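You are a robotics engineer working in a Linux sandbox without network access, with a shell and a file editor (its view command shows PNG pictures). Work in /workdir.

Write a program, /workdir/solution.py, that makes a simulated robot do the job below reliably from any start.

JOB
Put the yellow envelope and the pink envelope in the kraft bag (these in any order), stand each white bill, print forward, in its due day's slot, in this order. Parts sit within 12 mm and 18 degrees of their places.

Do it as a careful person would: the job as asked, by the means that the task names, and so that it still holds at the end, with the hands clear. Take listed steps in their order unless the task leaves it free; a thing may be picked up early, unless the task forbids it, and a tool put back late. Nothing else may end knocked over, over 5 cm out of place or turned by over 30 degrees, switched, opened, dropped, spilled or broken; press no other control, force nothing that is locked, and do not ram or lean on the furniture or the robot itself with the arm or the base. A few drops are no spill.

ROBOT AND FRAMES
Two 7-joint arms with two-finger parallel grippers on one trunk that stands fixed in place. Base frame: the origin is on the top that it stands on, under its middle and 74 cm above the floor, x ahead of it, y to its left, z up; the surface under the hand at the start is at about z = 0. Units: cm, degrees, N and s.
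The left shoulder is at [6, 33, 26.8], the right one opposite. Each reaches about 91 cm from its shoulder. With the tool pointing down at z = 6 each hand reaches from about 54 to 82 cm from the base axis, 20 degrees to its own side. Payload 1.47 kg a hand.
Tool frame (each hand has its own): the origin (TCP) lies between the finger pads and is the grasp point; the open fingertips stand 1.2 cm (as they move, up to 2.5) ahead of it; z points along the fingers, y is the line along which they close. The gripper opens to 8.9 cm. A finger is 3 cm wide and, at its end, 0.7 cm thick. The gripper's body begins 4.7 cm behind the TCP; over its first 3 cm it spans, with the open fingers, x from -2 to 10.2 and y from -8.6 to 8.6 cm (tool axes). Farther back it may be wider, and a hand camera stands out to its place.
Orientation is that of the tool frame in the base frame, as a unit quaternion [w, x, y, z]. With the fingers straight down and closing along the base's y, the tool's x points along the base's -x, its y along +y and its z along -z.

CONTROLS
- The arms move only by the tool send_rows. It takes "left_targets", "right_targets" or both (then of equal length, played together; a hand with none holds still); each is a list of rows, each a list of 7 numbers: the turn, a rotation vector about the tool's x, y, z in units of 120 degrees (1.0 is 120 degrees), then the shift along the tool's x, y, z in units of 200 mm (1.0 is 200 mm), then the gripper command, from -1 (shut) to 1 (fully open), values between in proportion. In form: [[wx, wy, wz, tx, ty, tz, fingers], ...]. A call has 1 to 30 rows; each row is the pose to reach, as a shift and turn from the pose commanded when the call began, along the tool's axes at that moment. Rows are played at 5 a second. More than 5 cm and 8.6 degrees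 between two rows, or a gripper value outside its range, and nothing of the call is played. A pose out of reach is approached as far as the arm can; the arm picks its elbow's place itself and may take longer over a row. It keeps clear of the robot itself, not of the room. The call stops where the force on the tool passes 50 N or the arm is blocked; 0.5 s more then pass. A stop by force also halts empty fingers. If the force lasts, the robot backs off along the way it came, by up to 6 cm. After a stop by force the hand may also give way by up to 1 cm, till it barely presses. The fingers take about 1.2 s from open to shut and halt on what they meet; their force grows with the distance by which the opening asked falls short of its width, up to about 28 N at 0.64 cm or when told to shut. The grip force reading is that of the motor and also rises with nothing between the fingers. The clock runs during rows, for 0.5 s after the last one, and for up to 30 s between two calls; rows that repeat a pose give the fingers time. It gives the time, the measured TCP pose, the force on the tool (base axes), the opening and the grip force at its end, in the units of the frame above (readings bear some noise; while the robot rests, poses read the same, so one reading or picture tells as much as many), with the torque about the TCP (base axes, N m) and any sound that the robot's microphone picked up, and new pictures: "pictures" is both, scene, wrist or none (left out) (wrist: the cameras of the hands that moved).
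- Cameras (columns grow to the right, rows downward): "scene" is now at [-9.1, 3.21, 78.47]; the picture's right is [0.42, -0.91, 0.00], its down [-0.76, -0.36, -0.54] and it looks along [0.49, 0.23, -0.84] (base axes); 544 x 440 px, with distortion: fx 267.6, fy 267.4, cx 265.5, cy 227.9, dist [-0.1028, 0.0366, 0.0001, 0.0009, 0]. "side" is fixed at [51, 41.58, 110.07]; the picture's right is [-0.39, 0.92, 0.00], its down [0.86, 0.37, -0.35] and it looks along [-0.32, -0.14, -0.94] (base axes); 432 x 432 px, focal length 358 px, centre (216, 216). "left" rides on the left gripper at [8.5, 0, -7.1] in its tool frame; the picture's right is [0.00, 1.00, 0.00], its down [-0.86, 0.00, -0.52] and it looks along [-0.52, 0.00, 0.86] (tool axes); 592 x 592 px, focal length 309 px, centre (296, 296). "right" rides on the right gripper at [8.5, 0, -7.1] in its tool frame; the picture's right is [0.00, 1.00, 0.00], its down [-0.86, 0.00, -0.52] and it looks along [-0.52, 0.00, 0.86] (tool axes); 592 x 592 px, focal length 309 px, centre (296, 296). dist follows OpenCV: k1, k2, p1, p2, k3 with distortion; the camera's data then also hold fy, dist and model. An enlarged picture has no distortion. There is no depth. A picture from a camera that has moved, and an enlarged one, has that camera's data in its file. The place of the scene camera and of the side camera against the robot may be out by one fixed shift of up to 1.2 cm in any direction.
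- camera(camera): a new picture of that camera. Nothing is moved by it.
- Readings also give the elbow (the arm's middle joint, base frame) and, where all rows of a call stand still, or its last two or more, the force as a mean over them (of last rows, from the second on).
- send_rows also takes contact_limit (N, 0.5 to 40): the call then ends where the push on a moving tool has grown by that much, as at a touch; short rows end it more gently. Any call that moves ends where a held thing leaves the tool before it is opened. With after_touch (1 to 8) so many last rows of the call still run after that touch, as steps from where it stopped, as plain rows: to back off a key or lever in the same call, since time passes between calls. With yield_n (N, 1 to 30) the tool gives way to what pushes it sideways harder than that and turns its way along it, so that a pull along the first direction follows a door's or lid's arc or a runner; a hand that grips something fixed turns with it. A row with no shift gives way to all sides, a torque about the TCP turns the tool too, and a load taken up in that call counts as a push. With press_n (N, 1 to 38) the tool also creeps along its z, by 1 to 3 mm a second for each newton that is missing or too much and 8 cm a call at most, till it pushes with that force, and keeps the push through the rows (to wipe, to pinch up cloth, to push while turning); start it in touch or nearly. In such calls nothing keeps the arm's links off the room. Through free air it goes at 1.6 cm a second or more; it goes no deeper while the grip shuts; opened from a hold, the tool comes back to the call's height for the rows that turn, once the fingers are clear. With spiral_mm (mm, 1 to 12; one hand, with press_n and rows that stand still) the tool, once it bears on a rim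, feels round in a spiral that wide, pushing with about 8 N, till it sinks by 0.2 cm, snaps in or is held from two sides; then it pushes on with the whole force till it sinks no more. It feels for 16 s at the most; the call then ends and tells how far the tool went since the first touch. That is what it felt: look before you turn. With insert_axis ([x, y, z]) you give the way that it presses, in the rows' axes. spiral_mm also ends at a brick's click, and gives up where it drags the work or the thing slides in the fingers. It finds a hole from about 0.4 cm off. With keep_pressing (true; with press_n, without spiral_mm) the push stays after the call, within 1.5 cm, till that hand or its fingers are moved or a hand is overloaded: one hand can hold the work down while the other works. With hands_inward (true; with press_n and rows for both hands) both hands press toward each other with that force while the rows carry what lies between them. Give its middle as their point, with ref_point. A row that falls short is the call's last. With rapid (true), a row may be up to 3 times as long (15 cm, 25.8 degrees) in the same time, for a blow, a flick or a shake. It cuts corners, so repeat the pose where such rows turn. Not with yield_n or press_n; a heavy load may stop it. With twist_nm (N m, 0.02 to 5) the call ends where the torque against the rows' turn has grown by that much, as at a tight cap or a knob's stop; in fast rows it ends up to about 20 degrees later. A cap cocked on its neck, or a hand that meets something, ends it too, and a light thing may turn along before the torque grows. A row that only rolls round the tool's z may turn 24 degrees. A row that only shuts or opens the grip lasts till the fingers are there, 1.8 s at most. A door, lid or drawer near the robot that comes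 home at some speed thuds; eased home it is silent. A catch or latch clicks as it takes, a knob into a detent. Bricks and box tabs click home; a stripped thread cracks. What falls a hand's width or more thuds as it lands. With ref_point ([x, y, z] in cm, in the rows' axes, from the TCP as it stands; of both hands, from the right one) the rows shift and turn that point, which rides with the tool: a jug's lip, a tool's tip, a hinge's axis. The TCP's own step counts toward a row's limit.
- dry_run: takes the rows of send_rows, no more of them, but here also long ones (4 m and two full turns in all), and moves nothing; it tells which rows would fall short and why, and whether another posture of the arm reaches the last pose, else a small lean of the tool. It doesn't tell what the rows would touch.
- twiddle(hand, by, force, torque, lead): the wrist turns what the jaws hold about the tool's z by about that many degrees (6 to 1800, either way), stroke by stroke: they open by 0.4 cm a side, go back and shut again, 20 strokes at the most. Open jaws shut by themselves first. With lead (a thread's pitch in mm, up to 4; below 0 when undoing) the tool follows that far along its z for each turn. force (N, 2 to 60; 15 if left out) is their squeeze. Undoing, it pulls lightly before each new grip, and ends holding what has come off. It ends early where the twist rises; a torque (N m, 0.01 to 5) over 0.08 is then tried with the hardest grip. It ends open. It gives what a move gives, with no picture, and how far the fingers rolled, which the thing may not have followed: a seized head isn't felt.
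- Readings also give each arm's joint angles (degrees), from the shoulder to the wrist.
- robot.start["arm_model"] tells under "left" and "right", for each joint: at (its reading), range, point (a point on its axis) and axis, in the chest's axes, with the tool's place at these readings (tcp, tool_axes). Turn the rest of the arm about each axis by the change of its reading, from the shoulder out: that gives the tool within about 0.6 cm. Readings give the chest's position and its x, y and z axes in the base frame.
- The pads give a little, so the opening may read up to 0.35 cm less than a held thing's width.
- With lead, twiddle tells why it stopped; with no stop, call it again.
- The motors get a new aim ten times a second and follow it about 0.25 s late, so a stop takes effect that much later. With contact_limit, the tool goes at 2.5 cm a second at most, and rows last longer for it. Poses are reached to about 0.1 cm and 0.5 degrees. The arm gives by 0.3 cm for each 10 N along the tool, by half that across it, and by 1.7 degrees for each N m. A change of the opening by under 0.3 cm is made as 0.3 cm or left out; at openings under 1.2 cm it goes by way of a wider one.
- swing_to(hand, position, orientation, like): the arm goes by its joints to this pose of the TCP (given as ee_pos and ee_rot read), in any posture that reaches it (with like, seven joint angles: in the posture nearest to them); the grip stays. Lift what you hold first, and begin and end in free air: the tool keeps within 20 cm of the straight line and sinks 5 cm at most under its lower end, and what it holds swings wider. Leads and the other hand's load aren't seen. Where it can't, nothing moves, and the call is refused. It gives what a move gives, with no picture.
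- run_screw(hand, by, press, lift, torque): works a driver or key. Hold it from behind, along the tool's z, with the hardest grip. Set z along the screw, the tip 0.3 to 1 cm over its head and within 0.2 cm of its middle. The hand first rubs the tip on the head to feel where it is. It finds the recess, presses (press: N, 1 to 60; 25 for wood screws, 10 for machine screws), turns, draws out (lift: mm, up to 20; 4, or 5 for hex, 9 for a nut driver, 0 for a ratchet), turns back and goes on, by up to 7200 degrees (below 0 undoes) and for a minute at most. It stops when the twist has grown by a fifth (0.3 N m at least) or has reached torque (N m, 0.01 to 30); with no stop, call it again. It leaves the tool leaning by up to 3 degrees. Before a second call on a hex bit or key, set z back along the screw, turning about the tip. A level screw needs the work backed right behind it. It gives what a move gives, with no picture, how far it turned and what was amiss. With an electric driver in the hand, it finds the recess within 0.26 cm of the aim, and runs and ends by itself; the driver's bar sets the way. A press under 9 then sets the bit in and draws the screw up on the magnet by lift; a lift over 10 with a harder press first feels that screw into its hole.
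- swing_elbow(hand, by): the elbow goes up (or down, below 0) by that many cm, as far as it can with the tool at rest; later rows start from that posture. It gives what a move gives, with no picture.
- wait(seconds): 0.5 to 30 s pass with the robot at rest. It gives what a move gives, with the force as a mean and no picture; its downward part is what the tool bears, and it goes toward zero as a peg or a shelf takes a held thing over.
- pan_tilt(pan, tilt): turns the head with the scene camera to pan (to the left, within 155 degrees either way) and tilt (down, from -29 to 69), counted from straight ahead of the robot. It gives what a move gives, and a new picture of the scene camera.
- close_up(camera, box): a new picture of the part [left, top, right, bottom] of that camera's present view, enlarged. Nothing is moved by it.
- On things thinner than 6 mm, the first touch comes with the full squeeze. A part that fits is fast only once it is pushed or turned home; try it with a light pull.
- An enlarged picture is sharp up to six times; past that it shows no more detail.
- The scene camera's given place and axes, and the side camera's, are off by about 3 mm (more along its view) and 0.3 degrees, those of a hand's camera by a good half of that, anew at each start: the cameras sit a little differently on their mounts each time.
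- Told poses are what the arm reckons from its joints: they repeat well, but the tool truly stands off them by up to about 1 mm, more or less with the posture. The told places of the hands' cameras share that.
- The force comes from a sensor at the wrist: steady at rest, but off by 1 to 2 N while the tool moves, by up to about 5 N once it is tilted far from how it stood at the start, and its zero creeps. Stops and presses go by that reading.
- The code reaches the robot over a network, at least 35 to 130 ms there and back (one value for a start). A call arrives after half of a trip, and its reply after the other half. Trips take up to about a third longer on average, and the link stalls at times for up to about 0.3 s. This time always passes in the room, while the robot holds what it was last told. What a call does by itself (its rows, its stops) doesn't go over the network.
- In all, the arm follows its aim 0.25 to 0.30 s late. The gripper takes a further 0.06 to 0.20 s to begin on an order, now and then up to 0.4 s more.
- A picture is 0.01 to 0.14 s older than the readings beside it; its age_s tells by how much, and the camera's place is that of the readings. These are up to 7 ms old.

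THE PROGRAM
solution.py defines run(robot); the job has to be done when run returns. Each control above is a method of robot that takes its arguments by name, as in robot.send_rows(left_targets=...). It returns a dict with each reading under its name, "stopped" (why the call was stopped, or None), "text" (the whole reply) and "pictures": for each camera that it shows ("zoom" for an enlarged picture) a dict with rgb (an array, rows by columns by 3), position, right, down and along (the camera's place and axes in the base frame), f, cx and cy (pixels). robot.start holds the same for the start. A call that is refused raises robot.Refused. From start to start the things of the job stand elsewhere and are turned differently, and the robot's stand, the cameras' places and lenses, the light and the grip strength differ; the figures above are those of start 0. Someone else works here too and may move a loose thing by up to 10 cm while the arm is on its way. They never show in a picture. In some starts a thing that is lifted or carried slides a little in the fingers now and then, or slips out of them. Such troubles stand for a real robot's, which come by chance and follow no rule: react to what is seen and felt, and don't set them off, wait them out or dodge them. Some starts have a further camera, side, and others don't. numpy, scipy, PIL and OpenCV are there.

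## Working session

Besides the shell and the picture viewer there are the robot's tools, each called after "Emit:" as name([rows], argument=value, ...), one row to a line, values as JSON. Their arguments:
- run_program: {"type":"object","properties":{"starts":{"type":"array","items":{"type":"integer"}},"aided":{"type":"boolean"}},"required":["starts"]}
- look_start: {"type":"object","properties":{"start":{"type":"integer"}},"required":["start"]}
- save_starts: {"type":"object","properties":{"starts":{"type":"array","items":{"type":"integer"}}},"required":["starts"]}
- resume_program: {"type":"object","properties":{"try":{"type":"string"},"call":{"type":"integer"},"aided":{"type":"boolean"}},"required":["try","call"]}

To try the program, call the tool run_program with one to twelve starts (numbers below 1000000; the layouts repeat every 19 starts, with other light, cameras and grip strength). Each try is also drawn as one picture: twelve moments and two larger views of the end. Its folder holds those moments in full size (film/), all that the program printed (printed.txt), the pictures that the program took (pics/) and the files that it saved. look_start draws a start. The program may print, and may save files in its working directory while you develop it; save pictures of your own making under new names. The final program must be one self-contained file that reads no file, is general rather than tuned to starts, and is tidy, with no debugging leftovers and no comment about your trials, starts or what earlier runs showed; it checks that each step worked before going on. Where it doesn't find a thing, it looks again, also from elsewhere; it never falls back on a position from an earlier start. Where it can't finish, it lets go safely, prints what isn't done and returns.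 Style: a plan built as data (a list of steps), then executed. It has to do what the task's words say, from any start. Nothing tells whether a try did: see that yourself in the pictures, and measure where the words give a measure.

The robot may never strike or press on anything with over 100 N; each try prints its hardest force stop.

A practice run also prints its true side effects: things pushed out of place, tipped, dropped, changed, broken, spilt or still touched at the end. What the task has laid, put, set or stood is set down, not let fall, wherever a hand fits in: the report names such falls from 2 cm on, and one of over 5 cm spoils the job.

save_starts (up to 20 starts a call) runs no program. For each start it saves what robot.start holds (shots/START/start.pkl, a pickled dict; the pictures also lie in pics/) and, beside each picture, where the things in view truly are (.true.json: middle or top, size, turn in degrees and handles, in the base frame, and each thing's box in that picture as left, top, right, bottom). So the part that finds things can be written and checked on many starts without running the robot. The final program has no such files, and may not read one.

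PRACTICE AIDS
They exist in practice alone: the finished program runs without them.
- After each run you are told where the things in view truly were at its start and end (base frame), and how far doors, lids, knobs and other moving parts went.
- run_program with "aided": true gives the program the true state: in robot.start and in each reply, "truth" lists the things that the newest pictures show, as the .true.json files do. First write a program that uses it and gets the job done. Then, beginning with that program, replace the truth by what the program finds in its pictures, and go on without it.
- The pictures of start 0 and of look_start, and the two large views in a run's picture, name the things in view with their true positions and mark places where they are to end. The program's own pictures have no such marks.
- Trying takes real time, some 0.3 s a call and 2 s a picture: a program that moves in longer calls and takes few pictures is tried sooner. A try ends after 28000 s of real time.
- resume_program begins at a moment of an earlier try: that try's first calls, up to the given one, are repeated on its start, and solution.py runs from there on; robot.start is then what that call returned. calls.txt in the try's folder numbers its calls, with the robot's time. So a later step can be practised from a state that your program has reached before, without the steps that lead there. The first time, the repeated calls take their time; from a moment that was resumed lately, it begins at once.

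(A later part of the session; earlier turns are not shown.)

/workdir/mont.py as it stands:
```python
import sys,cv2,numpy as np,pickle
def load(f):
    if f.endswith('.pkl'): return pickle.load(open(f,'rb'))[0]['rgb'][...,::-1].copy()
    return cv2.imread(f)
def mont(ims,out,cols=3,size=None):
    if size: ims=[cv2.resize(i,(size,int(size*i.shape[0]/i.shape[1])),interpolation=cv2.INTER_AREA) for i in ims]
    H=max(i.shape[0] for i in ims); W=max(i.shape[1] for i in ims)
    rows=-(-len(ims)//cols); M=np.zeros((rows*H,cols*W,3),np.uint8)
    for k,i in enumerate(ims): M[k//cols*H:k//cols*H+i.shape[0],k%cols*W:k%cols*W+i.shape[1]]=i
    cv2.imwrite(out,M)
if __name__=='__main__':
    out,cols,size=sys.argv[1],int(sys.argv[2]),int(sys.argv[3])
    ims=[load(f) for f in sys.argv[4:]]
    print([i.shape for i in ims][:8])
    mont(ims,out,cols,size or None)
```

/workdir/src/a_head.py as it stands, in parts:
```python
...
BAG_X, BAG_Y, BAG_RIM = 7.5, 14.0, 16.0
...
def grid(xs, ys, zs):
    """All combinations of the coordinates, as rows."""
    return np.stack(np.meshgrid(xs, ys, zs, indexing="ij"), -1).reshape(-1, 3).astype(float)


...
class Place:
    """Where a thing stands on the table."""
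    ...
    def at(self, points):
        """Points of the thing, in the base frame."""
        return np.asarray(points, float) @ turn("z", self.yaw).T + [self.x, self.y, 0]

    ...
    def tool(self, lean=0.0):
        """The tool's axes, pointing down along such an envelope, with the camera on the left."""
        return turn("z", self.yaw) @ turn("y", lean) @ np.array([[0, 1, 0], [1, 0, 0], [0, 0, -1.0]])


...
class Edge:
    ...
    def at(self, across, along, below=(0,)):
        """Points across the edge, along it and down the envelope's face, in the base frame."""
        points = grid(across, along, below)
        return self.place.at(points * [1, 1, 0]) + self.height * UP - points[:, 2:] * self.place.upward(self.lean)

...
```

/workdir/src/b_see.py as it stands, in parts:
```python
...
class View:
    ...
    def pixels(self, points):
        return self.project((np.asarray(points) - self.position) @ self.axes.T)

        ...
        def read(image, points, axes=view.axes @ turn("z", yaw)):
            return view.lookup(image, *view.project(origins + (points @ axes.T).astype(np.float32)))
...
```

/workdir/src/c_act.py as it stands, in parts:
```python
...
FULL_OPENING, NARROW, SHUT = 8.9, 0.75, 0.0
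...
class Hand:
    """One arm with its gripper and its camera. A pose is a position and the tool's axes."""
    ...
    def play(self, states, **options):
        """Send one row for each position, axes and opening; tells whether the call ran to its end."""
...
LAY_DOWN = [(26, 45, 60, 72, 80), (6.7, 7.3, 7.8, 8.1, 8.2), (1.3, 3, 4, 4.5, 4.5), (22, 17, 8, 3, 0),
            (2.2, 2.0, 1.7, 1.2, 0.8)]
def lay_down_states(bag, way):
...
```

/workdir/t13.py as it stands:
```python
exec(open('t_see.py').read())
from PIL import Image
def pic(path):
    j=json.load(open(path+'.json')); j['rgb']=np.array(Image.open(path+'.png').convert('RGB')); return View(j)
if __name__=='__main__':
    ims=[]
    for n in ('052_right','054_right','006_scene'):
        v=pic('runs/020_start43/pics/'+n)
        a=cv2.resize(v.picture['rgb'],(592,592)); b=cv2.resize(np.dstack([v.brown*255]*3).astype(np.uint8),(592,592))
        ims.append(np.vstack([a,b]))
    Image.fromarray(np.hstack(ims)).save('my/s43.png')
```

```bash
cd /workdir; cat > t15.py <<'E'
exec(open('t13.py').read().split("if __name__")[0])
import os
for d in sys.argv[1:]:
  for cam in ('right','left'):
    print(d,cam)
    for f in sorted(glob.glob(f'{d}/pics/*_{cam}.png'))[:14]:
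        v=pic(f[:-4]); L=np.log(cv2.GaussianBlur(v.rgb,(0,0),1.5))
        med=np.median(np.stack([L[...,0]-L[...,1],L[...,2]-L[...,1]],-1).reshape(-1,2),0)
        b=L[560:590,150:450].reshape(-1,3); body=[np.median(b[:,0]-b[:,1]),np.median(b[:,2]-b[:,1]),np.exp(np.median(b[:,1]))/100]
        print('  ',os.path.basename(f),v.position,med,np.round(body,2))
E
python3 t15.py runs/020_start43; python3 t15.py runs/020_start51 | head -16; grep -n -B3 -A40 "STEP put the yellow" runs/020_start51/log.txt | cut -c1-170
```

```text
runs/020_start43 right
   000_right.png [ 34.69 -33.02  45.14] [-0.15 -0.02] [-0.18  0.07  2.04]
   041_right.png [25.76 12.21 38.12] [-0.16  0.03] [-0.16  0.02  1.79]
   043_right.png [23.13  9.99 34.94] [-0.16  0.02] [-0.16  0.02  1.67]
   045_right.png [22.09  8.53 24.53] [-0.14 -0.02] [-0.16  0.01  1.44]
   052_right.png [ 32.87 -18.38  49.23] [-0.16  0.01] [-0.17  0.04  2.19]
   054_right.png [ 32.77 -15.43  53.14] [-0.16  0.  ] [-0.17  0.04  2.45]
   056_right.png [ 27.75 -21.51  53.09] [-0.17  0.03] [-0.17  0.04  2.15]
   058_right.png [ 37.86 -21.52  53.12] [-0.16  0.  ] [-0.17  0.04  2.13]
   061_right.png [ 32.91 -18.42  49.15] [-0.16  0.01] [-0.17  0.04  2.2 ]
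   063_right.png [ 32.73 -15.58  53.16] [-0.16  0.02] [-0.17  0.04  2.12]
   065_right.png [ 27.78 -21.58  53.2 ] [-0.17  0.02] [-0.17  0.04  2.26]
   067_right.png [ 37.88 -21.45  53.15] [-0.16  0.  ] [-0.17  0.04  2.22]
   070_right.png [ 32.8  -18.56  49.1 ] [-0.16  0.01] [-0.17  0.04  2.13]
   072_right.png [ 32.84 -15.36  53.16] [-0.16  0.01] [-0.17  0.04  2.27]
runs/020_start43 left
   000_left.png [27.96 43.85 45.01] [ 0.06 -0.12] [ 0.03 -0.05  1.93]
   008_left.png [27.12 42.04 48.95] [ 0.05 -0.06] [ 0.07 -0.14  1.27]
   010_left.png [29.29 41.07 49.08] [ 0.05 -0.07] [ 0.07 -0.14  1.18]
   012_left.png [15.21 41.73 45.98] [ 0.05 -0.06] [ 0.06 -0.13  1.15]
   019_left.png [22.39 42.9  34.7 ] [ 0.05 -0.06] [ 0.07 -0.14  1.36]
   021_left.png [20.72 41.38 23.91] [ 0.06 -0.06] [ 0.06 -0.14  1.35]
   028_left.png [24.92 12.44 37.92] [ 0.04 -0.07] [ 0.04 -0.08  1.62]
   037_left.png [23.54  9.63 34.67] [ 0.05 -0.08] [ 0.05 -0.09  1.5 ]
runs/020_start51 right
   000_right.png [23.56  0.86 53.99] [ 0.06 -0.11] [ 0.03 -0.07  2.17]
   043_right.png [30.76  8.15 38.12] [ 0.05 -0.1 ] [ 0.05 -0.11  1.63]
   045_right.png [28.56  5.27 34.9 ] [ 0.05 -0.12] [ 0.05 -0.12  1.57]
   048_right.png [26.27  3.91 24.56] [ 0.08 -0.15] [ 0.05 -0.11  1.63]
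   054_right.png [ 37.09 -22.23  49.15] [ 0.05 -0.11] [ 0.03 -0.07  2.06]
   056_right.png [ 37.83 -24.12  49.2 ] [ 0.05 -0.12] [ 0.03 -0.07  1.95]
   061_right.png [ 37.88 -28.48  16.44] [ 0.34 -0.5 ] [ 0.06 -0.09  2.02]
   064_right.png [ 37.84 -23.45  49.14] [ 0.05 -0.12] [ 0.03 -0.07  2.13]
   069_right.png [ 37.4  -28.55  16.78] [ 0.34 -0.51] [ 0.06 -0.09  1.89]
   076_right.png [ 37.56 -23.47  49.16] [ 0.05 -0.11] [ 0.03 -0.07  2.08]
   078_right.png [ 33.5  -23.27  49.11] [ 0.05 -0.1 ] [ 0.03 -0.06  2.25]
   079_right.png [ 33.51 -23.28  49.12] [ 0.05 -0.1 ] [ 0.03 -0.06  2.22]
   103_right.png [30.82  8.04 38.13] [ 0.05 -0.09] [ 0.05 -0.11  1.69]
   105_right.png [28.59  5.35 34.87] [ 0.05 -0.11] [ 0.05 -0.12  1.59]
runs/020_start51 left
42-41.7 left 2 [27.38, -3.12, 27.83] F [0.1, 0.0, 0.0] w 0.81 short 0.08  []
43-    trace_edge [24.84, -4.7, 0.27]
44-    fit_top_edge [24.84, -4.7, 0.27]
45:STEP put the yellow envelope in the bag
46-44.3 left 9 [31.98, 29.98, 33.9] F [0.1, -0.2, -0.1] w 0.81 short 0.10  []
47-46.9 right 9 [30.78, -0.54, 31.0] F [0.0, -0.3, 0.0] w 0.68 short 0.15  []
48-    fit_organizer [30.84, -4.8, 0.2]
49-48.3 right 3 [27.44, -3.42, 27.85] F [0.0, -0.2, 0.5] w 0.68 short 0.12  []
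50-    trace_edge [24.74, -4.82, 0.2]
51-    fit_top_edge [24.74, -4.82, 0.2]
52-50.1 right 5 [25.39, -4.79, 17.48] F [-0.2, -0.3, 0.4] w 0.68 short 0.06  []
53-    trace_edge [24.74, -4.82, 0.1]
54-53.5 right 3 [24.73, -4.81, 11.48] F [0.0, -0.1, 0.4] w 0.68 short 0.06  []
55-54.9 right 1 [24.73, -4.81, 11.49] F [-0.7, 0.0, 0.6] w 0.16 short 0.01  []
56-56.9 right 7 [27.21, -4.85, 30.98] F [-0.2, 0.0, 0.1] w 0.16 short 0.05  []
57-59.1 right 8 [37.01, -30.96, 42.03] F [0.1, 0.1, 0.2] w 0.16 short 0.05  []
58-    fit_bag [37.89, -37.79, 0.33]
59-60.3 right 2 [37.82, -32.79, 42.02] F [-0.1, 0.1, 0.2] w 0.16 short 0.05  []
60-    fit_bag [37.89, -37.15, 0.33]
61-62.0 right 5 [35.23, -37.22, 29.18] F [-0.4, -0.2, 0.9] w 0.16 short 0.07  []
62-70.8 right 6 [35.26, -37.2, 9.77] F [-0.4, -0.4, 1.3] w 0.16 short 0.12 stopped in row 6 (right hand): the force on the tool changed []
63-    wall 0.00
64-73.1 right 8 [43.84, -37.11, 31.03] F [-0.5, -0.6, 1.0] w 0.16 short 0.05  []
65-74.5 right 4 [37.79, -32.15, 41.96] F [-0.1, -0.4, 0.0] w 0.16 short 0.08  []
66-    fit_bag [37.59, -37.16, 0.17]
67-76.3 right 5 [35.0, -37.23, 29.21] F [-0.3, -0.3, 0.1] w 0.16 short 0.12  []
68-84.9 right 6 [34.73, -37.27, 10.18] F [0.0, -0.5, 1.7] w 0.16 short 0.54 stopped in row 6 (right hand): the force on the tool changed []
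69-    wall 0.01
70-90.8 right 25 [37.32, -37.15, 6.94] F [0.3, -0.2, -0.3] w 4.49 short 0.07  []
71-92.2 right 1 [37.33, -37.15, 6.94] F [0.1, -0.1, -0.1] w 0.81 short 0.01  []
72-94.4 right 8 [37.52, -37.1, 31.04] F [0.0, -0.3, -0.2] w 0.81 short 0.16  []
73-95.8 right 4 [37.59, -32.14, 42.01] F [-0.3, -0.3, 0.1] w 0.81 short 0.02  []
74-    fit_bag [34.05, -36.91, 2.67]
75-97.0 right 2 [33.82, -31.94, 41.97] F [0.1, 0.0, -0.1] w 0.81 short 0.04  []
76-    fit_bag [34.05, -37.03, 2.67]
77-    inbag 0.37
78-STEP pass the pink envelope to the right hand
79-98.5 right 2 [35.98, -34.85, 40.01] F [0.2, -0.2, -0.1] w 0.81 short 0.06  []
80-100.0 left 4 [38.85, 32.83, 27.76] F [0.1, -0.2, 0.3] w 0.81 short 0.04  []
81-    trace_edge [35.97, 31.75, -7.92]
82-    fit_top_edge [35.97, 31.75, -7.92]
83-    fit_left_end [35.91, 31.33, -7.92]
84-101.7 left 5 [36.9, 31.22, 17.4] F [0.3, -0.1, -0.1] w 0.81 short 0.05  []
85-    trace_edge [35.84, 31.34, -7.82]
```

```bash
cd /workdir; cat > t16.py <<'E'
exec(open('t13.py').read().split("if __name__")[0])
ims=[]
d='runs/020_start51/pics/'
fs=sorted(glob.glob(d+'*_right.png'))
print([f[-13:-10] for f in fs])
for n,bag,way in (('061_right',Place(37.89,-37.15,.33),1),('069_right',Place(37.59,-37.16,.17),1),(sys.argv[1]+'_right',Place(34.05,-36.99,2.5),-1)):
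    v=pic(d+n); a=v.picture['rgb'].copy()
    for c,r in zip(*v.pixels(bag.at(grid([-way * BAG_X], np.arange(0, 10), np.arange(3, 8))))): cv2.circle(a,(int(c),int(r)),1,(255,0,0),-1)
    b=np.dstack([v.brown*255]*3).astype(np.uint8)
    ims.append(np.vstack([a,b]))
Image.fromarray(np.hstack(ims)).save('my/s51.png')
E
ls runs/020_start51/pics | grep right.png | tr '\n' ' '; python3 t16.py 119 2>&1 | tail -2
```

```text
000_right.png 043_right.png 045_right.png 048_right.png 054_right.png 056_right.png 061_right.png 064_right.png 069_right.png 076_right.png 078_right.png 079_right.png 103_right.png 105_right.png 107_right.png 113_right.png 118_right.png 124_right.png 125_right.png   File "<string>", line 4, in pic
FileNotFoundError: [Errno 2] No such file or directory: 'runs/020_start51/pics/119_right.json'
```

```bash
cd /workdir; python3 t16.py 118 2>&1 | tail -2
```

```text
['000', '043', '045', '048', '054', '056', '061', '064', '069', '076', '078', '079', '103', '105', '107', '113', '118', '124', '125']
```

View /workdir/my/s51.png

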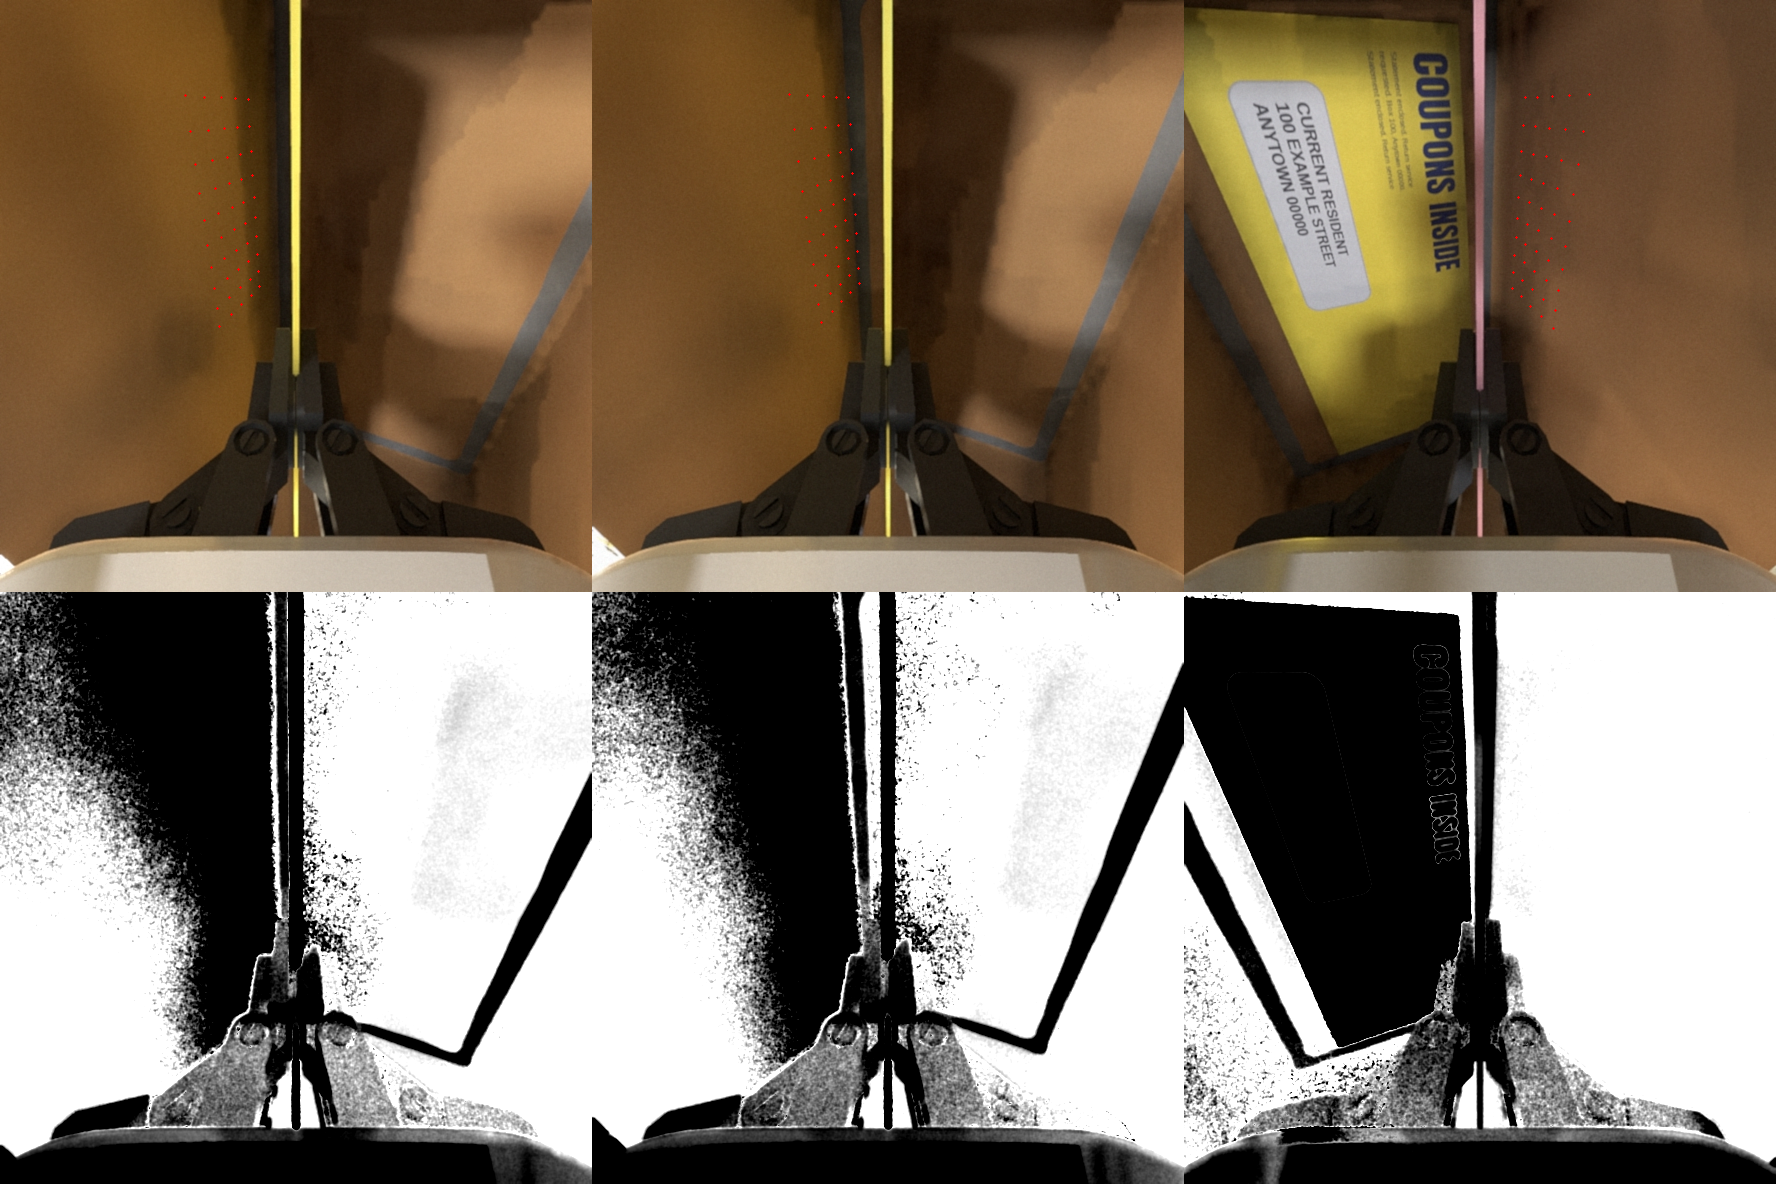

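```bash
cd /workdir; sed -n 60,80p runs/020_start51/calls.txt | cut -c1-200; cat exp_tail3.py | head -40; ls runs/020_start51 runs/020_start51/film
```

```text
60 95.8 s send_rows
61 95.9 s camera
62 97.0 s send_rows
63 97.1 s camera
64 97.3 s camera
65 98.5 s send_rows
66 100.0 s send_rows
67 100.0 s camera
68 101.7 s send_rows
69 101.8 s camera
70 105.1 s send_rows
71 106.5 s send_rows
72 108.5 s send_rows
73 111.1 s send_rows
74 111.1 s camera
75 112.5 s send_rows
76 114.1 s send_rows
77 117.9 s send_rows
78 119.3 s send_rows
79 121.3 s send_rows
80 122.3 s send_rows


def run(robot):
    global ENTRY_LEAN
    desk = Desk(robot); desk.left.opening = SHUT; desk.right.opening = NARROW
    desk.organizer = Place(25.75, 0.16, 0); desk.holder = Place(29.4, 34.8, 8.4); desk.bag = Place(33, -32.5)
    days = [0, 0, 20, 9, 28, 1, 23, 15, 5, 16, 11]
    desk.mail = [Envelope("white" if d else "pink", k, d, "bag" if not d else "slot" if d <= 20 else "holder") for k, d in enumerate(days)]
    print(execute(desk, [("gas", desk.file, desk.mail[2])]))
    ENTRY_LEAN = -6.0
    attempt(desk, "forward", desk.file, desk.mail[6])
    print([(x["name"], x["centre"], x.get("tilt")) for x in (lambda t: t["things"] if isinstance(t, dict) else t)(desk.left.reading["truth"]) if "insur" in x["name"]])
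    ENTRY_LEAN = 7.0
    print(execute(desk, [("check", desk.check_bills)] ) if False else execute(desk, [("insurance", desk.file, desk.mail[6]), ("cable", desk.file, desk.mail[4]), ("check", desk.check_bills)]))
runs/020_start51:
calls.txt
film
film.png
log.txt
pics
printed.txt
solution.py

runs/020_start51/film:
00_0s.png
01_20s.png
02_37s.png
03_62s.png
04_91s.png
05_108s.png
06_141s.png
07_169s.png
08_219s.png
09_272s.png
10_324s.png
11_388s.png
```

```bash
cd /workdir; sed -n 44,60p runs/020_start51/calls.txt | cut -c1-200; cp solution.py old/solution_020.py
cat > exp_tail4.py <<'E'


def _bag(h):
    t = h.reading["truth"]; t = t["things"] if isinstance(t, dict) else t
    return [(x["name"], x["centre"], x.get("yaw"), x.get("tilt")) for x in t if x["name"] in ("kraft bag", "yellow envelope")]


def run(robot):
    h = Hand(robot, "right"); h.opening = SHUT
    bag = Place(37.59, -37.16, 0.17); way = 1
    axes = bag.tool(22)
    states = [(h.position, axes, LAY_DOWN[2][0])] + lay_down_states(bag, way)
    for i in range(0, len(states), 2):
        h.play(states[i:i + 2], pictures="both")
        print(i, h.position, h.reading["right_gripper_width"], h.reading["right_wrist_force"], _bag(h))
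E
cat src/a_head.py src/b_see.py src/c_act.py exp_tail4.py > solution.py
```

```text
44 59.1 s send_rows
45 59.2 s camera
46 60.3 s send_rows
47 60.3 s camera
48 62.0 s send_rows
49 70.8 s send_rows
50 70.8 s camera
51 73.1 s send_rows
52 74.5 s send_rows
53 74.6 s camera
54 76.3 s send_rows
55 84.9 s send_rows
56 85.0 s camera
57 90.8 s send_rows
58 92.2 s send_rows
59 94.4 s send_rows
60 95.8 s send_rows
```

Emit:
resume_program(try="020_start51", call=56, aided=true)

```text
start 51: the program ran to its end; ended at 101 s after 13 calls; force stops 2, the hardest at 53 N; side effects: junk coupons is still touched; junk bag is still touched; picture: runs/021_start51/film.png
truly, at the start (base frame, cm): yellow envelope middle [32.7, 31.7, 6.4], turned -98.0 degrees; kraft bag middle [37.8, -37.5, 6.4]; pink envelope middle [34.9, 31.2, 6.8], turned -98.0 degrees; rent bill middle [43.7, 30.5, 8.4], turned -98.0 degrees; phone bill middle [50.2, 29.4, 9.6], turned -98.0 degrees; water bill middle [39.2, 30.6, 7.6], turned -98.0 degrees; dentist bill middle [54.6, 29.0, 10.4], turned -98.0 degrees; power bill middle [48.0, 29.7, 9.2], turned -98.0 degrees; gym bill middle [52.3, 28.6, 10.0], turned -98.0 degrees; gas bill middle [37.1, 31.5, 7.2], turned -98.0 degrees; insurance bill middle [45.8, 29.6, 8.8], turned -98.0 degrees; cable bill middle [41.4, 30.4, 8.0], turned -98.0 degrees; letter holder middle [43.0, 30.3, 4.9], turned -98.0 degrees; bill organizer middle [30.8, -5.0, 5.0], turned -90.0 degrees
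truly, at the end (base frame, cm): yellow envelope middle [35.8, -37.3, 5.2], turned -89.0 degrees; kraft bag middle [35.8, -37.1, 6.5]; pink envelope middle [34.9, 31.2, 6.8], turned -98.0 degrees; rent bill middle [43.7, 30.5, 8.4], turned -98.0 degrees; phone bill middle [50.2, 29.4, 9.6], turned -98.0 degrees; water bill middle [39.2, 30.6, 7.6], turned -98.0 degrees; dentist bill middle [54.6, 29.0, 10.4], turned -98.0 degrees; power bill middle [48.0, 29.7, 9.2], turned -98.0 degrees; gym bill middle [52.3, 28.7, 10.0], turned -98.0 degrees; gas bill middle [37.1, 31.5, 7.2], turned -98.0 degrees; insurance bill middle [45.8, 29.6, 8.8], turned -98.0 degrees; cable bill middle [41.4, 30.4, 8.0], turned -98.0 degrees; short upright middle [23.9, -60.2, 3.6], turned -90.0 degrees; top panel middle [37.7, -66.5, 6.6], turned -90.0 degrees; back panel middle [33.1, -66.5, 3.6], turned -90.0 degrees; panel stand middle [30.8, -66.5, 1.2], turned -90.0 degrees
0 [ 35.14 -37.09   9.81] 1.52 [-0.3, -0.5, 0.4] [('yellow envelope', [33.3, -37.6, 4.7], -89.0, 27), ('kraft bag', [35.3, -37.3, 6.4], None, None)]
2 [ 35.66 -37.26   9.42] 1.92 [-0.7, -0.3, 0.3] [('yellow envelope', [34.2, -37.4, 4.8], -93.0, 27), ('kraft bag', [35.4, -37.3, 6.4], None, None)]
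4 [ 36.01 -37.08   8.92] 2.41 [-0.3, -0.5, 0.3] [('yellow envelope', [34.6, -37.4, 4.6], -92.0, 30), ('kraft bag', [35.4, -37.3, 6.4], None, None)]
6 [ 36.26 -37.17   8.44] 2.79 [-0.3, -0.5, 0.6] [('yellow envelope', [36.2, -37.4, 5.1], -102.0, 16), ('kraft bag', [35.5, -37.3, 6.4], None, None)]
8 [ 36.59 -37.17   7.74] 3.2 [-0.4, -0.4, 0.3] [('yellow envelope', [35.8, -37.6, 5.3], -101.0, 2), ('kraft bag', [35.5, -37.3, 6.4], None, None)]
10 [ 36.83 -37.21   7.11] 3.52 [-0.2, -0.3, 0.2] [('yellow envelope', [37.2, -37.8, 5.0], -97.0, 20), ('kraft bag', [35.6, -37.3, 6.4], None, None)]
12 [ 36.88 -37.21   6.32] 3.93 [0.0, -0.4, 0.4] [('yellow envelope', [36.2, -37.8, 5.2], -90.0, 9), ('kraft bag', [35.6, -37.2, 6.4], None, None)]
14 [ 37.36 -37.11   5.75] 4.24 [0.5, -0.1, 5.3] [('yellow envelope', [36.7, -37.2, 5.2], -89.0, 7), ('kraft bag', [35.7, -37.2, 6.3], None, None)]
16 [ 37.75 -37.19   5.75] 4.24 [1.0, 0.6, 22.6] [('yellow envelope', [37.1, -37.3, 5.2], -89.0, 4), ('kraft bag', [36.1, -36.9, 6.8], None, None)]
18 [ 38.5  -37.15   5.78] 4.52 [0.4, 0.0, 5.5] [('yellow envelope', [37.1, -37.3, 5.2], -89.0, 4), ('kraft bag', [36.2, -37.0, 6.8], None, None)]
20 [ 38.97 -37.18   5.83] 4.56 [-1.5, 0.4, 6.6] [('yellow envelope', [36.8, -37.3, 5.2], -89.0, 1), ('kraft bag', [36.2, -37.0, 6.7], None, None)]
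22 [ 37.22 -37.22   6.72] 4.52 [0.0, -0.1, 0.0] [('yellow envelope', [35.8, -37.3, 5.2], -89.0, 10), ('kraft bag', [35.8, -37.0, 6.6], None, None)]
24 [ 37.32 -37.1    7.08] 4.52 [0.3, 0.0, 0.3] [('yellow envelope', [35.8, -37.3, 5.2], -89.0, 10), ('kraft bag', [35.8, -37.1, 6.5], None, None)]
```

```bash
cd /workdir; ls runs/021_start51/pics | grep png | tr '\n' ' '; python3 mont.py my/m.png 4 440 $(ls runs/021_start51/pics/*_right.png | tail -13 | head -8)
```

```text
070_right.png 071_right.png 071_scene.png 072_right.png 072_scene.png 073_right.png 073_scene.png 074_right.png 074_scene.png 075_right.png 075_scene.png 076_right.png 076_scene.png 077_right.png 077_scene.png 078_right.png 078_scene.png 079_right.png 079_scene.png 080_right.png 080_scene.png 081_right.png 081_scene.png 082_right.png 082_scene.png 083_right.png 083_scene.png [(592, 592, 3), (592, 592, 3), (592, 592, 3), (592, 592, 3), (592, 592, 3), (592, 592, 3), (592, 592, 3), (592, 592, 3)]
```

View /workdir/my/m.png

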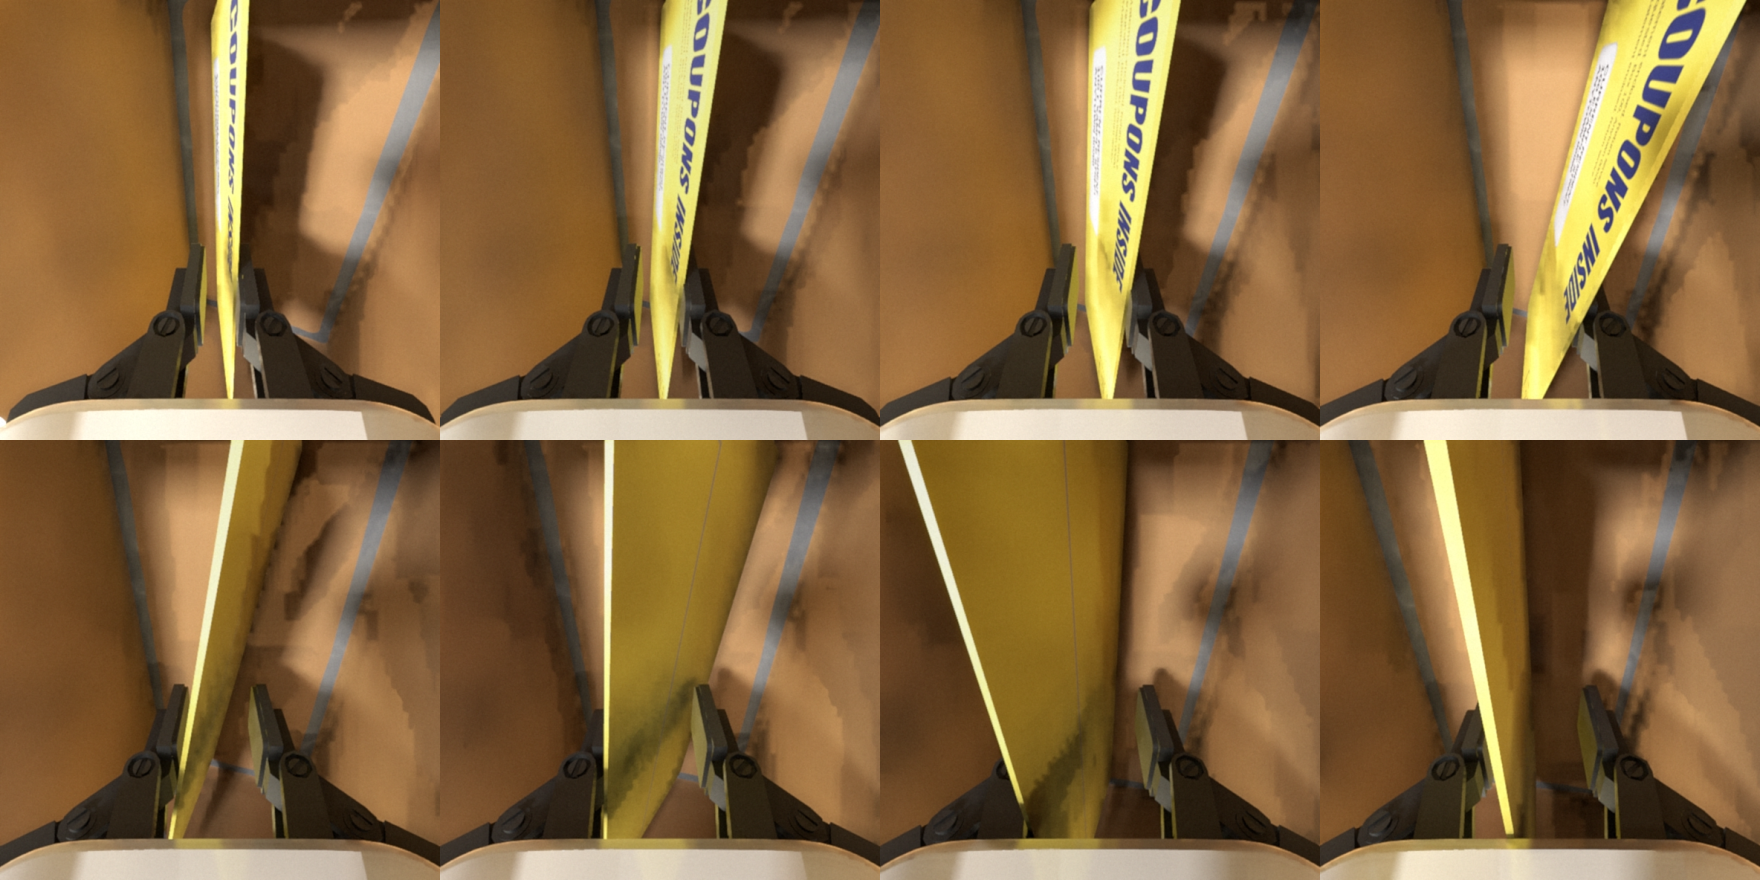

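```bash
cd /workdir; for s in 39 40 42 45 47 48 51 52 53; do echo "== $s"; grep -B2 -A1 -E "wall" runs/020_start$s/log.txt | grep -v -E "^--|wall" | cut -c1-125; done
```

```text
== 39
55.9 right 5 [40.08, -27.5, 29.13] F [-0.1, -0.3, 0.3] w 0.17 short 0.09  []
64.5 right 6 [40.09, -27.56, 9.7] F [0.1, -0.8, 0.1] w 0.17 short 0.03  []
66.7 right 8 [48.77, -27.56, 31.01] F [-0.1, -0.6, -0.3] w 0.17 short 0.12  []
69.8 right 5 [40.06, -27.65, 29.12] F [-0.2, -0.5, 0.1] w 0.17 short 0.11  []
78.3 right 6 [40.14, -27.52, 9.74] F [-0.1, -0.2, -0.1] w 0.17 short 0.09  []
84.0 right 25 [42.48, -27.56, 7.0] F [-0.3, -0.2, -0.3] w 4.47 short 0.02  []
130.6 right 5 [44.25, -27.4, 29.2] F [-0.2, 0.2, -0.3] w 0.17 short 0.11  []
139.2 right 6 [44.44, -27.44, 9.65] F [-0.2, 0.3, -0.1] w 0.17 short 0.11  []
145.3 right 25 [41.98, -27.57, 7.02] F [0.0, -0.3, -0.1] w 4.43 short 0.06  []
== 40
57.9 right 5 [35.16, -22.28, 29.12] F [0.0, -0.2, -0.1] w 0.16 short 0.06  []
66.5 right 6 [35.13, -22.25, 9.68] F [-0.1, -0.1, 0.1] w 0.16 short 0.05  []
68.8 right 8 [43.84, -22.22, 30.98] F [-0.1, 0.1, 0.0] w 0.16 short 0.17  []
72.2 right 5 [35.17, -22.33, 29.12] F [0.1, -0.4, 0.1] w 0.16 short 0.06  []
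80.8 right 6 [35.1, -22.35, 9.75] F [-0.1, 0.0, -0.3] w 0.16 short 0.10  []
86.5 right 25 [37.6, -22.33, 6.95] F [0.2, 0.1, -0.1] w 4.32 short 0.07  []
135.2 right 5 [39.51, -22.19, 29.15] F [0.3, 0.0, -0.3] w 0.16 short 0.09  []
143.9 right 6 [39.64, -22.27, 9.69] F [0.1, 0.2, -0.2] w 0.16 short 0.07  []
150.1 right 25 [37.22, -22.2, 7.05] F [0.1, -0.1, -0.3] w 4.44 short 0.08  []
== 42
56.0 right 5 [40.11, -27.41, 29.22] F [-0.1, 0.3, 0.1] w 0.16 short 0.10  []
64.6 right 6 [40.21, -27.49, 9.67] F [0.0, 0.2, -0.1] w 0.16 short 0.05  []
66.9 right 8 [48.82, -27.41, 30.98] F [0.1, 0.5, -0.1] w 0.16 short 0.07  []
70.0 right 5 [40.17, -27.47, 29.14] F [0.2, 0.5, 0.0] w 0.16 short 0.05  []
78.6 right 6 [40.18, -27.49, 9.68] F [0.1, 0.5, 0.2] w 0.16 short 0.02  []
84.2 right 25 [42.53, -27.48, 7.02] F [0.1, 0.1, -0.1] w 4.47 short 0.03  []
133.5 right 5 [44.53, -27.49, 29.2] F [0.1, 0.1, -0.3] w 0.16 short 0.03  []
142.1 right 6 [44.51, -27.48, 9.66] F [0.3, -0.1, -0.2] w 0.16 short 0.04  []
148.3 right 25 [42.22, -27.5, 7.0] F [0.1, 0.1, 0.0] w 4.52 short 0.08  []
== 45
57.4 right 5 [40.14, -27.2, 29.17] F [-0.2, 1.0, 0.8] w 0.15 short 0.07  []
66.0 right 6 [40.12, -27.13, 9.66] F [0.0, 1.0, 0.9] w 0.15 short 0.10  []
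68.3 right 8 [48.88, -27.11, 31.06] F [-0.1, 0.8, 1.0] w 0.15 short 0.08  []
71.5 right 5 [40.19, -27.11, 29.11] F [-0.2, 0.8, 1.0] w 0.15 short 0.08  []
80.1 right 6 [40.34, -27.17, 9.69] F [-0.2, 1.0, 0.9] w 0.15 short 0.13  []
85.9 right 25 [42.6, -27.1, 6.98] F [0.1, 0.2, -0.3] w 4.48 short 0.04  []
135.6 right 5 [44.51, -27.11, 29.14] F [0.5, -0.3, -1.7] w 0.15 short 0.07  []
144.2 right 6 [44.66, -27.21, 9.71] F [0.7, -0.4, -1.6] w 0.15 short 0.15  []
150.5 right 25 [42.09, -27.22, 6.99] F [0.2, 0.1, 0.0] w 4.45 short 0.05  []
== 47
60.2 right 5 [35.24, -32.46, 29.18] F [0.6, 1.3, -0.6] w 0.16 short 0.04  []
68.9 right 6 [35.18, -32.46, 9.62] F [0.6, 1.2, -0.3] w 0.16 short 0.06  []
71.3 right 8 [43.92, -32.38, 31.12] F [0.6, 1.4, -0.5] w 0.16 short 0.15  []
74.5 right 5 [35.38, -32.33, 29.18] F [0.4, 1.3, -0.2] w 0.16 short 0.13  []
83.2 right 6 [35.25, -32.29, 9.64] F [0.5, 1.4, -0.5] w 0.16 short 0.09  []
89.0 right 25 [37.6, -32.35, 7.05] F [0.0, 0.0, -0.3] w 4.45 short 0.07  []
138.5 right 5 [39.84, -32.37, 29.15] F [-1.1, -1.1, -0.2] w 0.16 short 0.10  []
147.2 right 6 [39.73, -32.27, 9.65] F [-1.1, -1.0, 0.0] w 0.16 short 0.08  []
153.5 right 25 [37.34, -32.36, 6.99] F [-0.1, -0.1, 0.0] w 4.52 short 0.02  []
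== 48
57.3 right 5 [40.09, -37.17, 29.13] F [0.1, 0.1, 0.0] w 0.17 short 0.11  []
65.9 right 6 [40.18, -37.26, 9.77] F [-0.1, 0.1, 0.1] w 0.17 short 0.12  []
68.1 right 8 [48.64, -37.29, 30.98] F [-0.2, 0.1, -0.1] w 0.17 short 0.03  []
71.2 right 5 [40.03, -37.26, 29.25] F [-0.1, 0.2, 0.3] w 0.17 short 0.08  []
79.8 right 6 [40.14, -37.25, 9.66] F [0.0, 0.1, 0.0] w 0.17 short 0.09  []
85.5 right 25 [42.37, -37.32, 6.99] F [-0.3, 0.2, -0.1] w 4.49 short 0.09  []
133.8 right 5 [44.44, -37.12, 29.15] F [0.1, 0.1, 0.0] w 0.17 short 0.14  []
142.5 right 6 [44.45, -37.34, 9.8] F [0.0, 0.1, 0.4] w 0.17 short 0.15 stopped in row 6 (right hand): the force on the tool c
148.2 right 25 [42.05, -37.34, 6.98] F [-0.3, -0.1, 0.1] w 4.44 short 0.08  []
== 51
62.0 right 5 [35.23, -37.22, 29.18] F [-0.4, -0.2, 0.9] w 0.16 short 0.07  []
70.8 right 6 [35.26, -37.2, 9.77] F [-0.4, -0.4, 1.3] w 0.16 short 0.12 stopped in row 6 (right hand): the force on the tool 
73.1 right 8 [43.84, -37.11, 31.03] F [-0.5, -0.6, 1.0] w 0.16 short 0.05  []
76.3 right 5 [35.0, -37.23, 29.21] F [-0.3, -0.3, 0.1] w 0.16 short 0.12  []
84.9 right 6 [34.73, -37.27, 10.18] F [0.0, -0.5, 1.7] w 0.16 short 0.54 stopped in row 6 (right hand): the force on the tool
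90.8 right 25 [37.32, -37.15, 6.94] F [0.3, -0.2, -0.3] w 4.49 short 0.07  []
141.4 right 5 [36.67, -36.75, 29.17] F [0.0, 0.0, -0.4] w 0.16 short 0.14  []
150.0 right 6 [36.74, -36.96, 9.63] F [0.4, 0.2, -0.2] w 0.16 short 0.10  []
156.3 right 25 [34.35, -37.0, 7.01] F [0.5, 0.1, 0.0] w 4.45 short 0.03  []
== 52
56.3 right 5 [40.22, -26.98, 29.11] F [0.4, -0.6, -0.4] w 0.15 short 0.08  []
64.9 right 6 [40.22, -27.02, 9.72] F [0.6, -0.2, -0.4] w 0.15 short 0.04  []
67.2 right 8 [48.79, -27.0, 31.02] F [0.2, -0.7, -0.2] w 0.15 short 0.05  []
70.3 right 5 [40.28, -27.06, 29.2] F [0.3, -0.4, -0.3] w 0.15 short 0.08  []
78.9 right 6 [40.19, -27.06, 9.7] F [0.1, -0.2, 0.0] w 0.15 short 0.04  []
84.6 right 25 [42.61, -27.08, 7.01] F [-0.1, -0.2, -0.3] w 4.5 short 0.07  []
132.9 right 5 [44.69, -26.98, 29.11] F [-0.6, -0.1, -0.6] w 0.15 short 0.09  []
141.4 right 6 [44.76, -27.08, 9.68] F [-0.3, 0.0, -0.6] w 0.15 short 0.06  []
147.7 right 25 [42.33, -27.09, 7.02] F [-0.5, -0.3, -0.6] w 4.5 short 0.04  []
== 53
33.0 left 5 [40.06, -7.37, 29.23] F [0.0, -0.1, 0.5] w 0.16 short 0.07  []
41.6 left 6 [40.0, -7.34, 9.65] F [0.0, -0.1, -0.1] w 0.16 short 0.08  []
44.0 left 8 [48.36, -7.24, 30.5] F [-0.1, -0.3, -0.3] w 0.16 short 0.59  []
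47.5 left 5 [40.01, -7.5, 29.15] F [0.0, -0.1, -0.3] w 0.16 short 0.06  []
56.1 left 6 [40.07, -7.45, 9.73] F [0.0, -0.1, -0.3] w 0.16 short 0.07  []
61.8 left 25 [42.45, -7.45, 6.91] F [-0.2, -0.1, -0.1] w 4.47 short 0.10  []
86.5 left 5 [44.44, -7.41, 29.07] F [0.0, 0.0, -0.1] w 0.16 short 0.11  []
95.0 left 6 [44.38, -7.38, 10.35] F [-0.2, 0.0, -0.2] w 0.16 short 0.67 stopped in row 6 (left hand): the force on the tool c
100.7 left 25 [42.11, -7.37, 7.04] F [0.0, -0.2, -0.1] w 4.47 short 0.07  []
```

```bash
cd /workdir; ls runs/008_* -d; ls runs/012_start28 | head -40 | tr '\n' ' '; ls runs/012_start28/pics | head; cat t10.py
```

```text
runs/008_start0
runs/008_start16
runs/008_start5
runs/008_start6
001_scene0.pkl 002_left0.pkl 003_right0.pkl 004_org0.pkl 005_hold0.pkl 006_read.pkl 007_readz.pkl 008_readzz.pkl 009_hover_yell.pkl 010_near_yell.pkl 011_org_yell.pkl 012_held_yell.pkl 013_stood_yell.pkl 014_hover_yell.pkl 015_near_yell.pkl 016_bag_yell.pkl 017_held_yell.pkl 018_bagged_yell.pkl 019_hover_pink.pkl 020_near_pink.pkl 021_org_pink.pkl 022_held_pink.pkl 023_stood_pink.pkl 024_hover_pink.pkl 025_near_pink.pkl 026_bag_pink.pkl 027_held_pink.pkl 028_bagged_pink.pkl 029_hover_rent.pkl 030_org_rent.pkl 031_held_rent.pkl 032_hover_phon.pkl 033_near_phon.pkl 034_org_phon.pkl 035_held_phon.pkl 036_stood_phon.pkl 037_hover_wate.pkl 038_org_wate.pkl 039_held_wate.pkl 040_hover_dent.pkl 000_left.json
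000_left.png
000_right.json
000_right.png
000_scene.json
000_scene.png
000_side.json
000_side.png
003_scene.json
003_scene.png
from t_see import *
rng=np.random.default_rng(1)
E=[];N=0
for d in RUNS:
    t=time.time()
    T0=load(one(d,'org0'))[2]; H=tholder(T0); tb=tbag(T0); to=tb.shifted(-7,32.5)
    v=load(one(d,'scene0'))[0]; o=spot_organizer(v); b=spot_bag(v)
    v=load(one(d,'hold0') or one(d,'read'))[0]; h=fit_holder(v,to.shifted(2,33),range(11),to)
    v=load(one(d,'read'))[0]; ed=[holder_edge(h,k) for k in range(11)]; c=tell_colours(v,ed)
    v=load(one(d,'readzz'))[0]; S=np.array([day_scores(v,ed[k]) for k in range(2,11)]); s=np.sort(S)
    print(d[-7:],err(o,to),err(b,tb),err(h,H),''.join(x[0] for x in c),list(S.argmax(1)+1)==DAYS[2:],round(s[:,-1].min(),2),round((s[:,-1]-s[:,-2]).min(),3),round(time.time()-t,1))
    left=list(range(11))
    for f in sorted(glob.glob(d+'/*_hover_*.pkl')):
        v,r,T=load(f); k=[i for i,n_ in enumerate(NAMES) if n_[:4]==f[-8:-4]][0]
        if k not in left:
            e=fit_top_edge(v,slot_edge(to,1),col(NAMES[k])); 
            if e is None: print('relay none',f)
            continue
        m=miscount(v,h,left); e=fit_top_edge(v,holder_edge(h,k),col(NAMES[k])); e2=e and fit_left_end(v,e,col(NAMES[k]))
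        if m or not e2: print('  ',f,m,bool(e),bool(e2))
        else: E.append(err(e2.place,tedge(T[NAMES[k]])))
        left.remove(k)
    for f in sorted(glob.glob(d+'/*_stood_*.pkl')):
        v,r,T=load(f); k=[i for i,n_ in enumerate(NAMES) if n_[:4]==f[-8:-4]][0]; sl=Envelope('',0,DAYS[k]).slot
        if fit_top_edge(v,slot_edge(to,sl),col(NAMES[k])) is None: print('stood none',f)
        for s2 in (sl+1,sl+2):
            if s2<9 and fit_top_edge(v,slot_edge(to,s2),col(NAMES[k])) is not None: print('ghost',f,s2)
E=np.array(E); print(len(E),E.mean(0),E.std(0),np.abs(E).max(0))
```

Emit:
save_starts(starts=[39,40,42,43,45,47,48,51,52,53])

```text
shots/39: start.pkl, pics/000_scene.true.json, pics/000_right.true.json, pics/000_left.true.json, pics/000_side.true.json
shots/40: start.pkl, pics/000_scene.true.json, pics/000_right.true.json, pics/000_left.true.json, pics/000_side.true.json
shots/42: start.pkl, pics/000_scene.true.json, pics/000_right.true.json, pics/000_left.true.json, pics/000_side.true.json
shots/43: start.pkl, pics/000_scene.true.json, pics/000_right.true.json, pics/000_left.true.json, pics/000_side.true.json
shots/45: start.pkl, pics/000_scene.true.json, pics/000_right.true.json, pics/000_left.true.json, pics/000_side.true.json
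shots/47: start.pkl, pics/000_scene.true.json, pics/000_right.true.json, pics/000_left.true.json, pics/000_side.true.json
shots/48: start.pkl, pics/000_scene.true.json, pics/000_right.true.json, pics/000_left.true.json, pics/000_side.true.json
shots/51: start.pkl, pics/000_scene.true.json, pics/000_right.true.json, pics/000_left.true.json, pics/000_side.true.json
shots/52: start.pkl, pics/000_scene.true.json, pics/000_right.true.json, pics/000_left.true.json, pics/000_side.true.json
shots/53: start.pkl, pics/000_scene.true.json, pics/000_right.true.json, pics/000_left.true.json, pics/000_side.true.json
```

Emit:
save_starts(starts=[100,101,102,103,104,105,106,107,108,109,110,111,112,113,114,115,116,117,118,119])

```text
shots/100: start.pkl, pics/000_scene.true.json, pics/000_right.true.json, pics/000_left.true.json, pics/000_side.true.json
shots/101: start.pkl, pics/000_scene.true.json, pics/000_right.true.json, pics/000_left.true.json, pics/000_side.true.json
shots/102: start.pkl, pics/000_scene.true.json, pics/000_right.true.json, pics/000_left.true.json, pics/000_side.true.json
shots/103: start.pkl, pics/000_scene.true.json, pics/000_right.true.json, pics/000_left.true.json, pics/000_side.true.json
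shots/104: start.pkl, pics/000_scene.true.json, pics/000_right.true.json, pics/000_left.true.json, pics/000_side.true.json
shots/105: start.pkl, pics/000_scene.true.json, pics/000_right.true.json, pics/000_left.true.json, pics/000_side.true.json
shots/106: start.pkl, pics/000_scene.true.json, pics/000_right.true.json, pics/000_left.true.json, pics/000_side.true.json
shots/107: start.pkl, pics/000_scene.true.json, pics/000_right.true.json, pics/000_left.true.json, pics/000_side.true.json
shots/108: start.pkl, pics/000_scene.true.json, pics/000_right.true.json, pics/000_left.true.json, pics/000_side.true.json
shots/109: start.pkl, pics/000_scene.true.json, pics/000_right.true.json, pics/000_left.true.json, pics/000_side.true.json
shots/110: start.pkl, pics/000_scene.true.json, pics/000_right.true.json, pics/000_left.true.json, pics/000_side.true.json
shots/111: start.pkl, pics/000_scene.true.json, pics/000_right.true.json, pics/000_left.true.json, pics/000_side.true.json
shots/112: start.pkl, pics/000_scene.true.json, pics/000_right.true.json, pics/000_left.true.json, pics/000_side.true.json
shots/113: start.pkl, pics/000_scene.true.json, pics/000_right.true.json, pics/000_left.true.json, pics/000_side.true.json
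shots/114: start.pkl, pics/000_scene.true.json, pics/000_right.true.json, pics/000_left.true.json, pics/000_side.true.json
shots/115: start.pkl, pics/000_scene.true.json, pics/000_right.true.json, pics/000_left.true.json, pics/000_side.true.json
shots/116: start.pkl, pics/000_scene.true.json, pics/000_right.true.json, pics/000_left.true.json, pics/000_side.true.json
shots/117: start.pkl, pics/000_scene.true.json, pics/000_right.true.json, pics/000_left.true.json, pics/000_side.true.json
shots/118: start.pkl, pics/000_scene.true.json, pics/000_right.true.json, pics/000_left.true.json, pics/000_side.true.json
shots/119: start.pkl, pics/000_scene.true.json, pics/000_right.true.json, pics/000_left.true.json, pics/000_side.true.json
```

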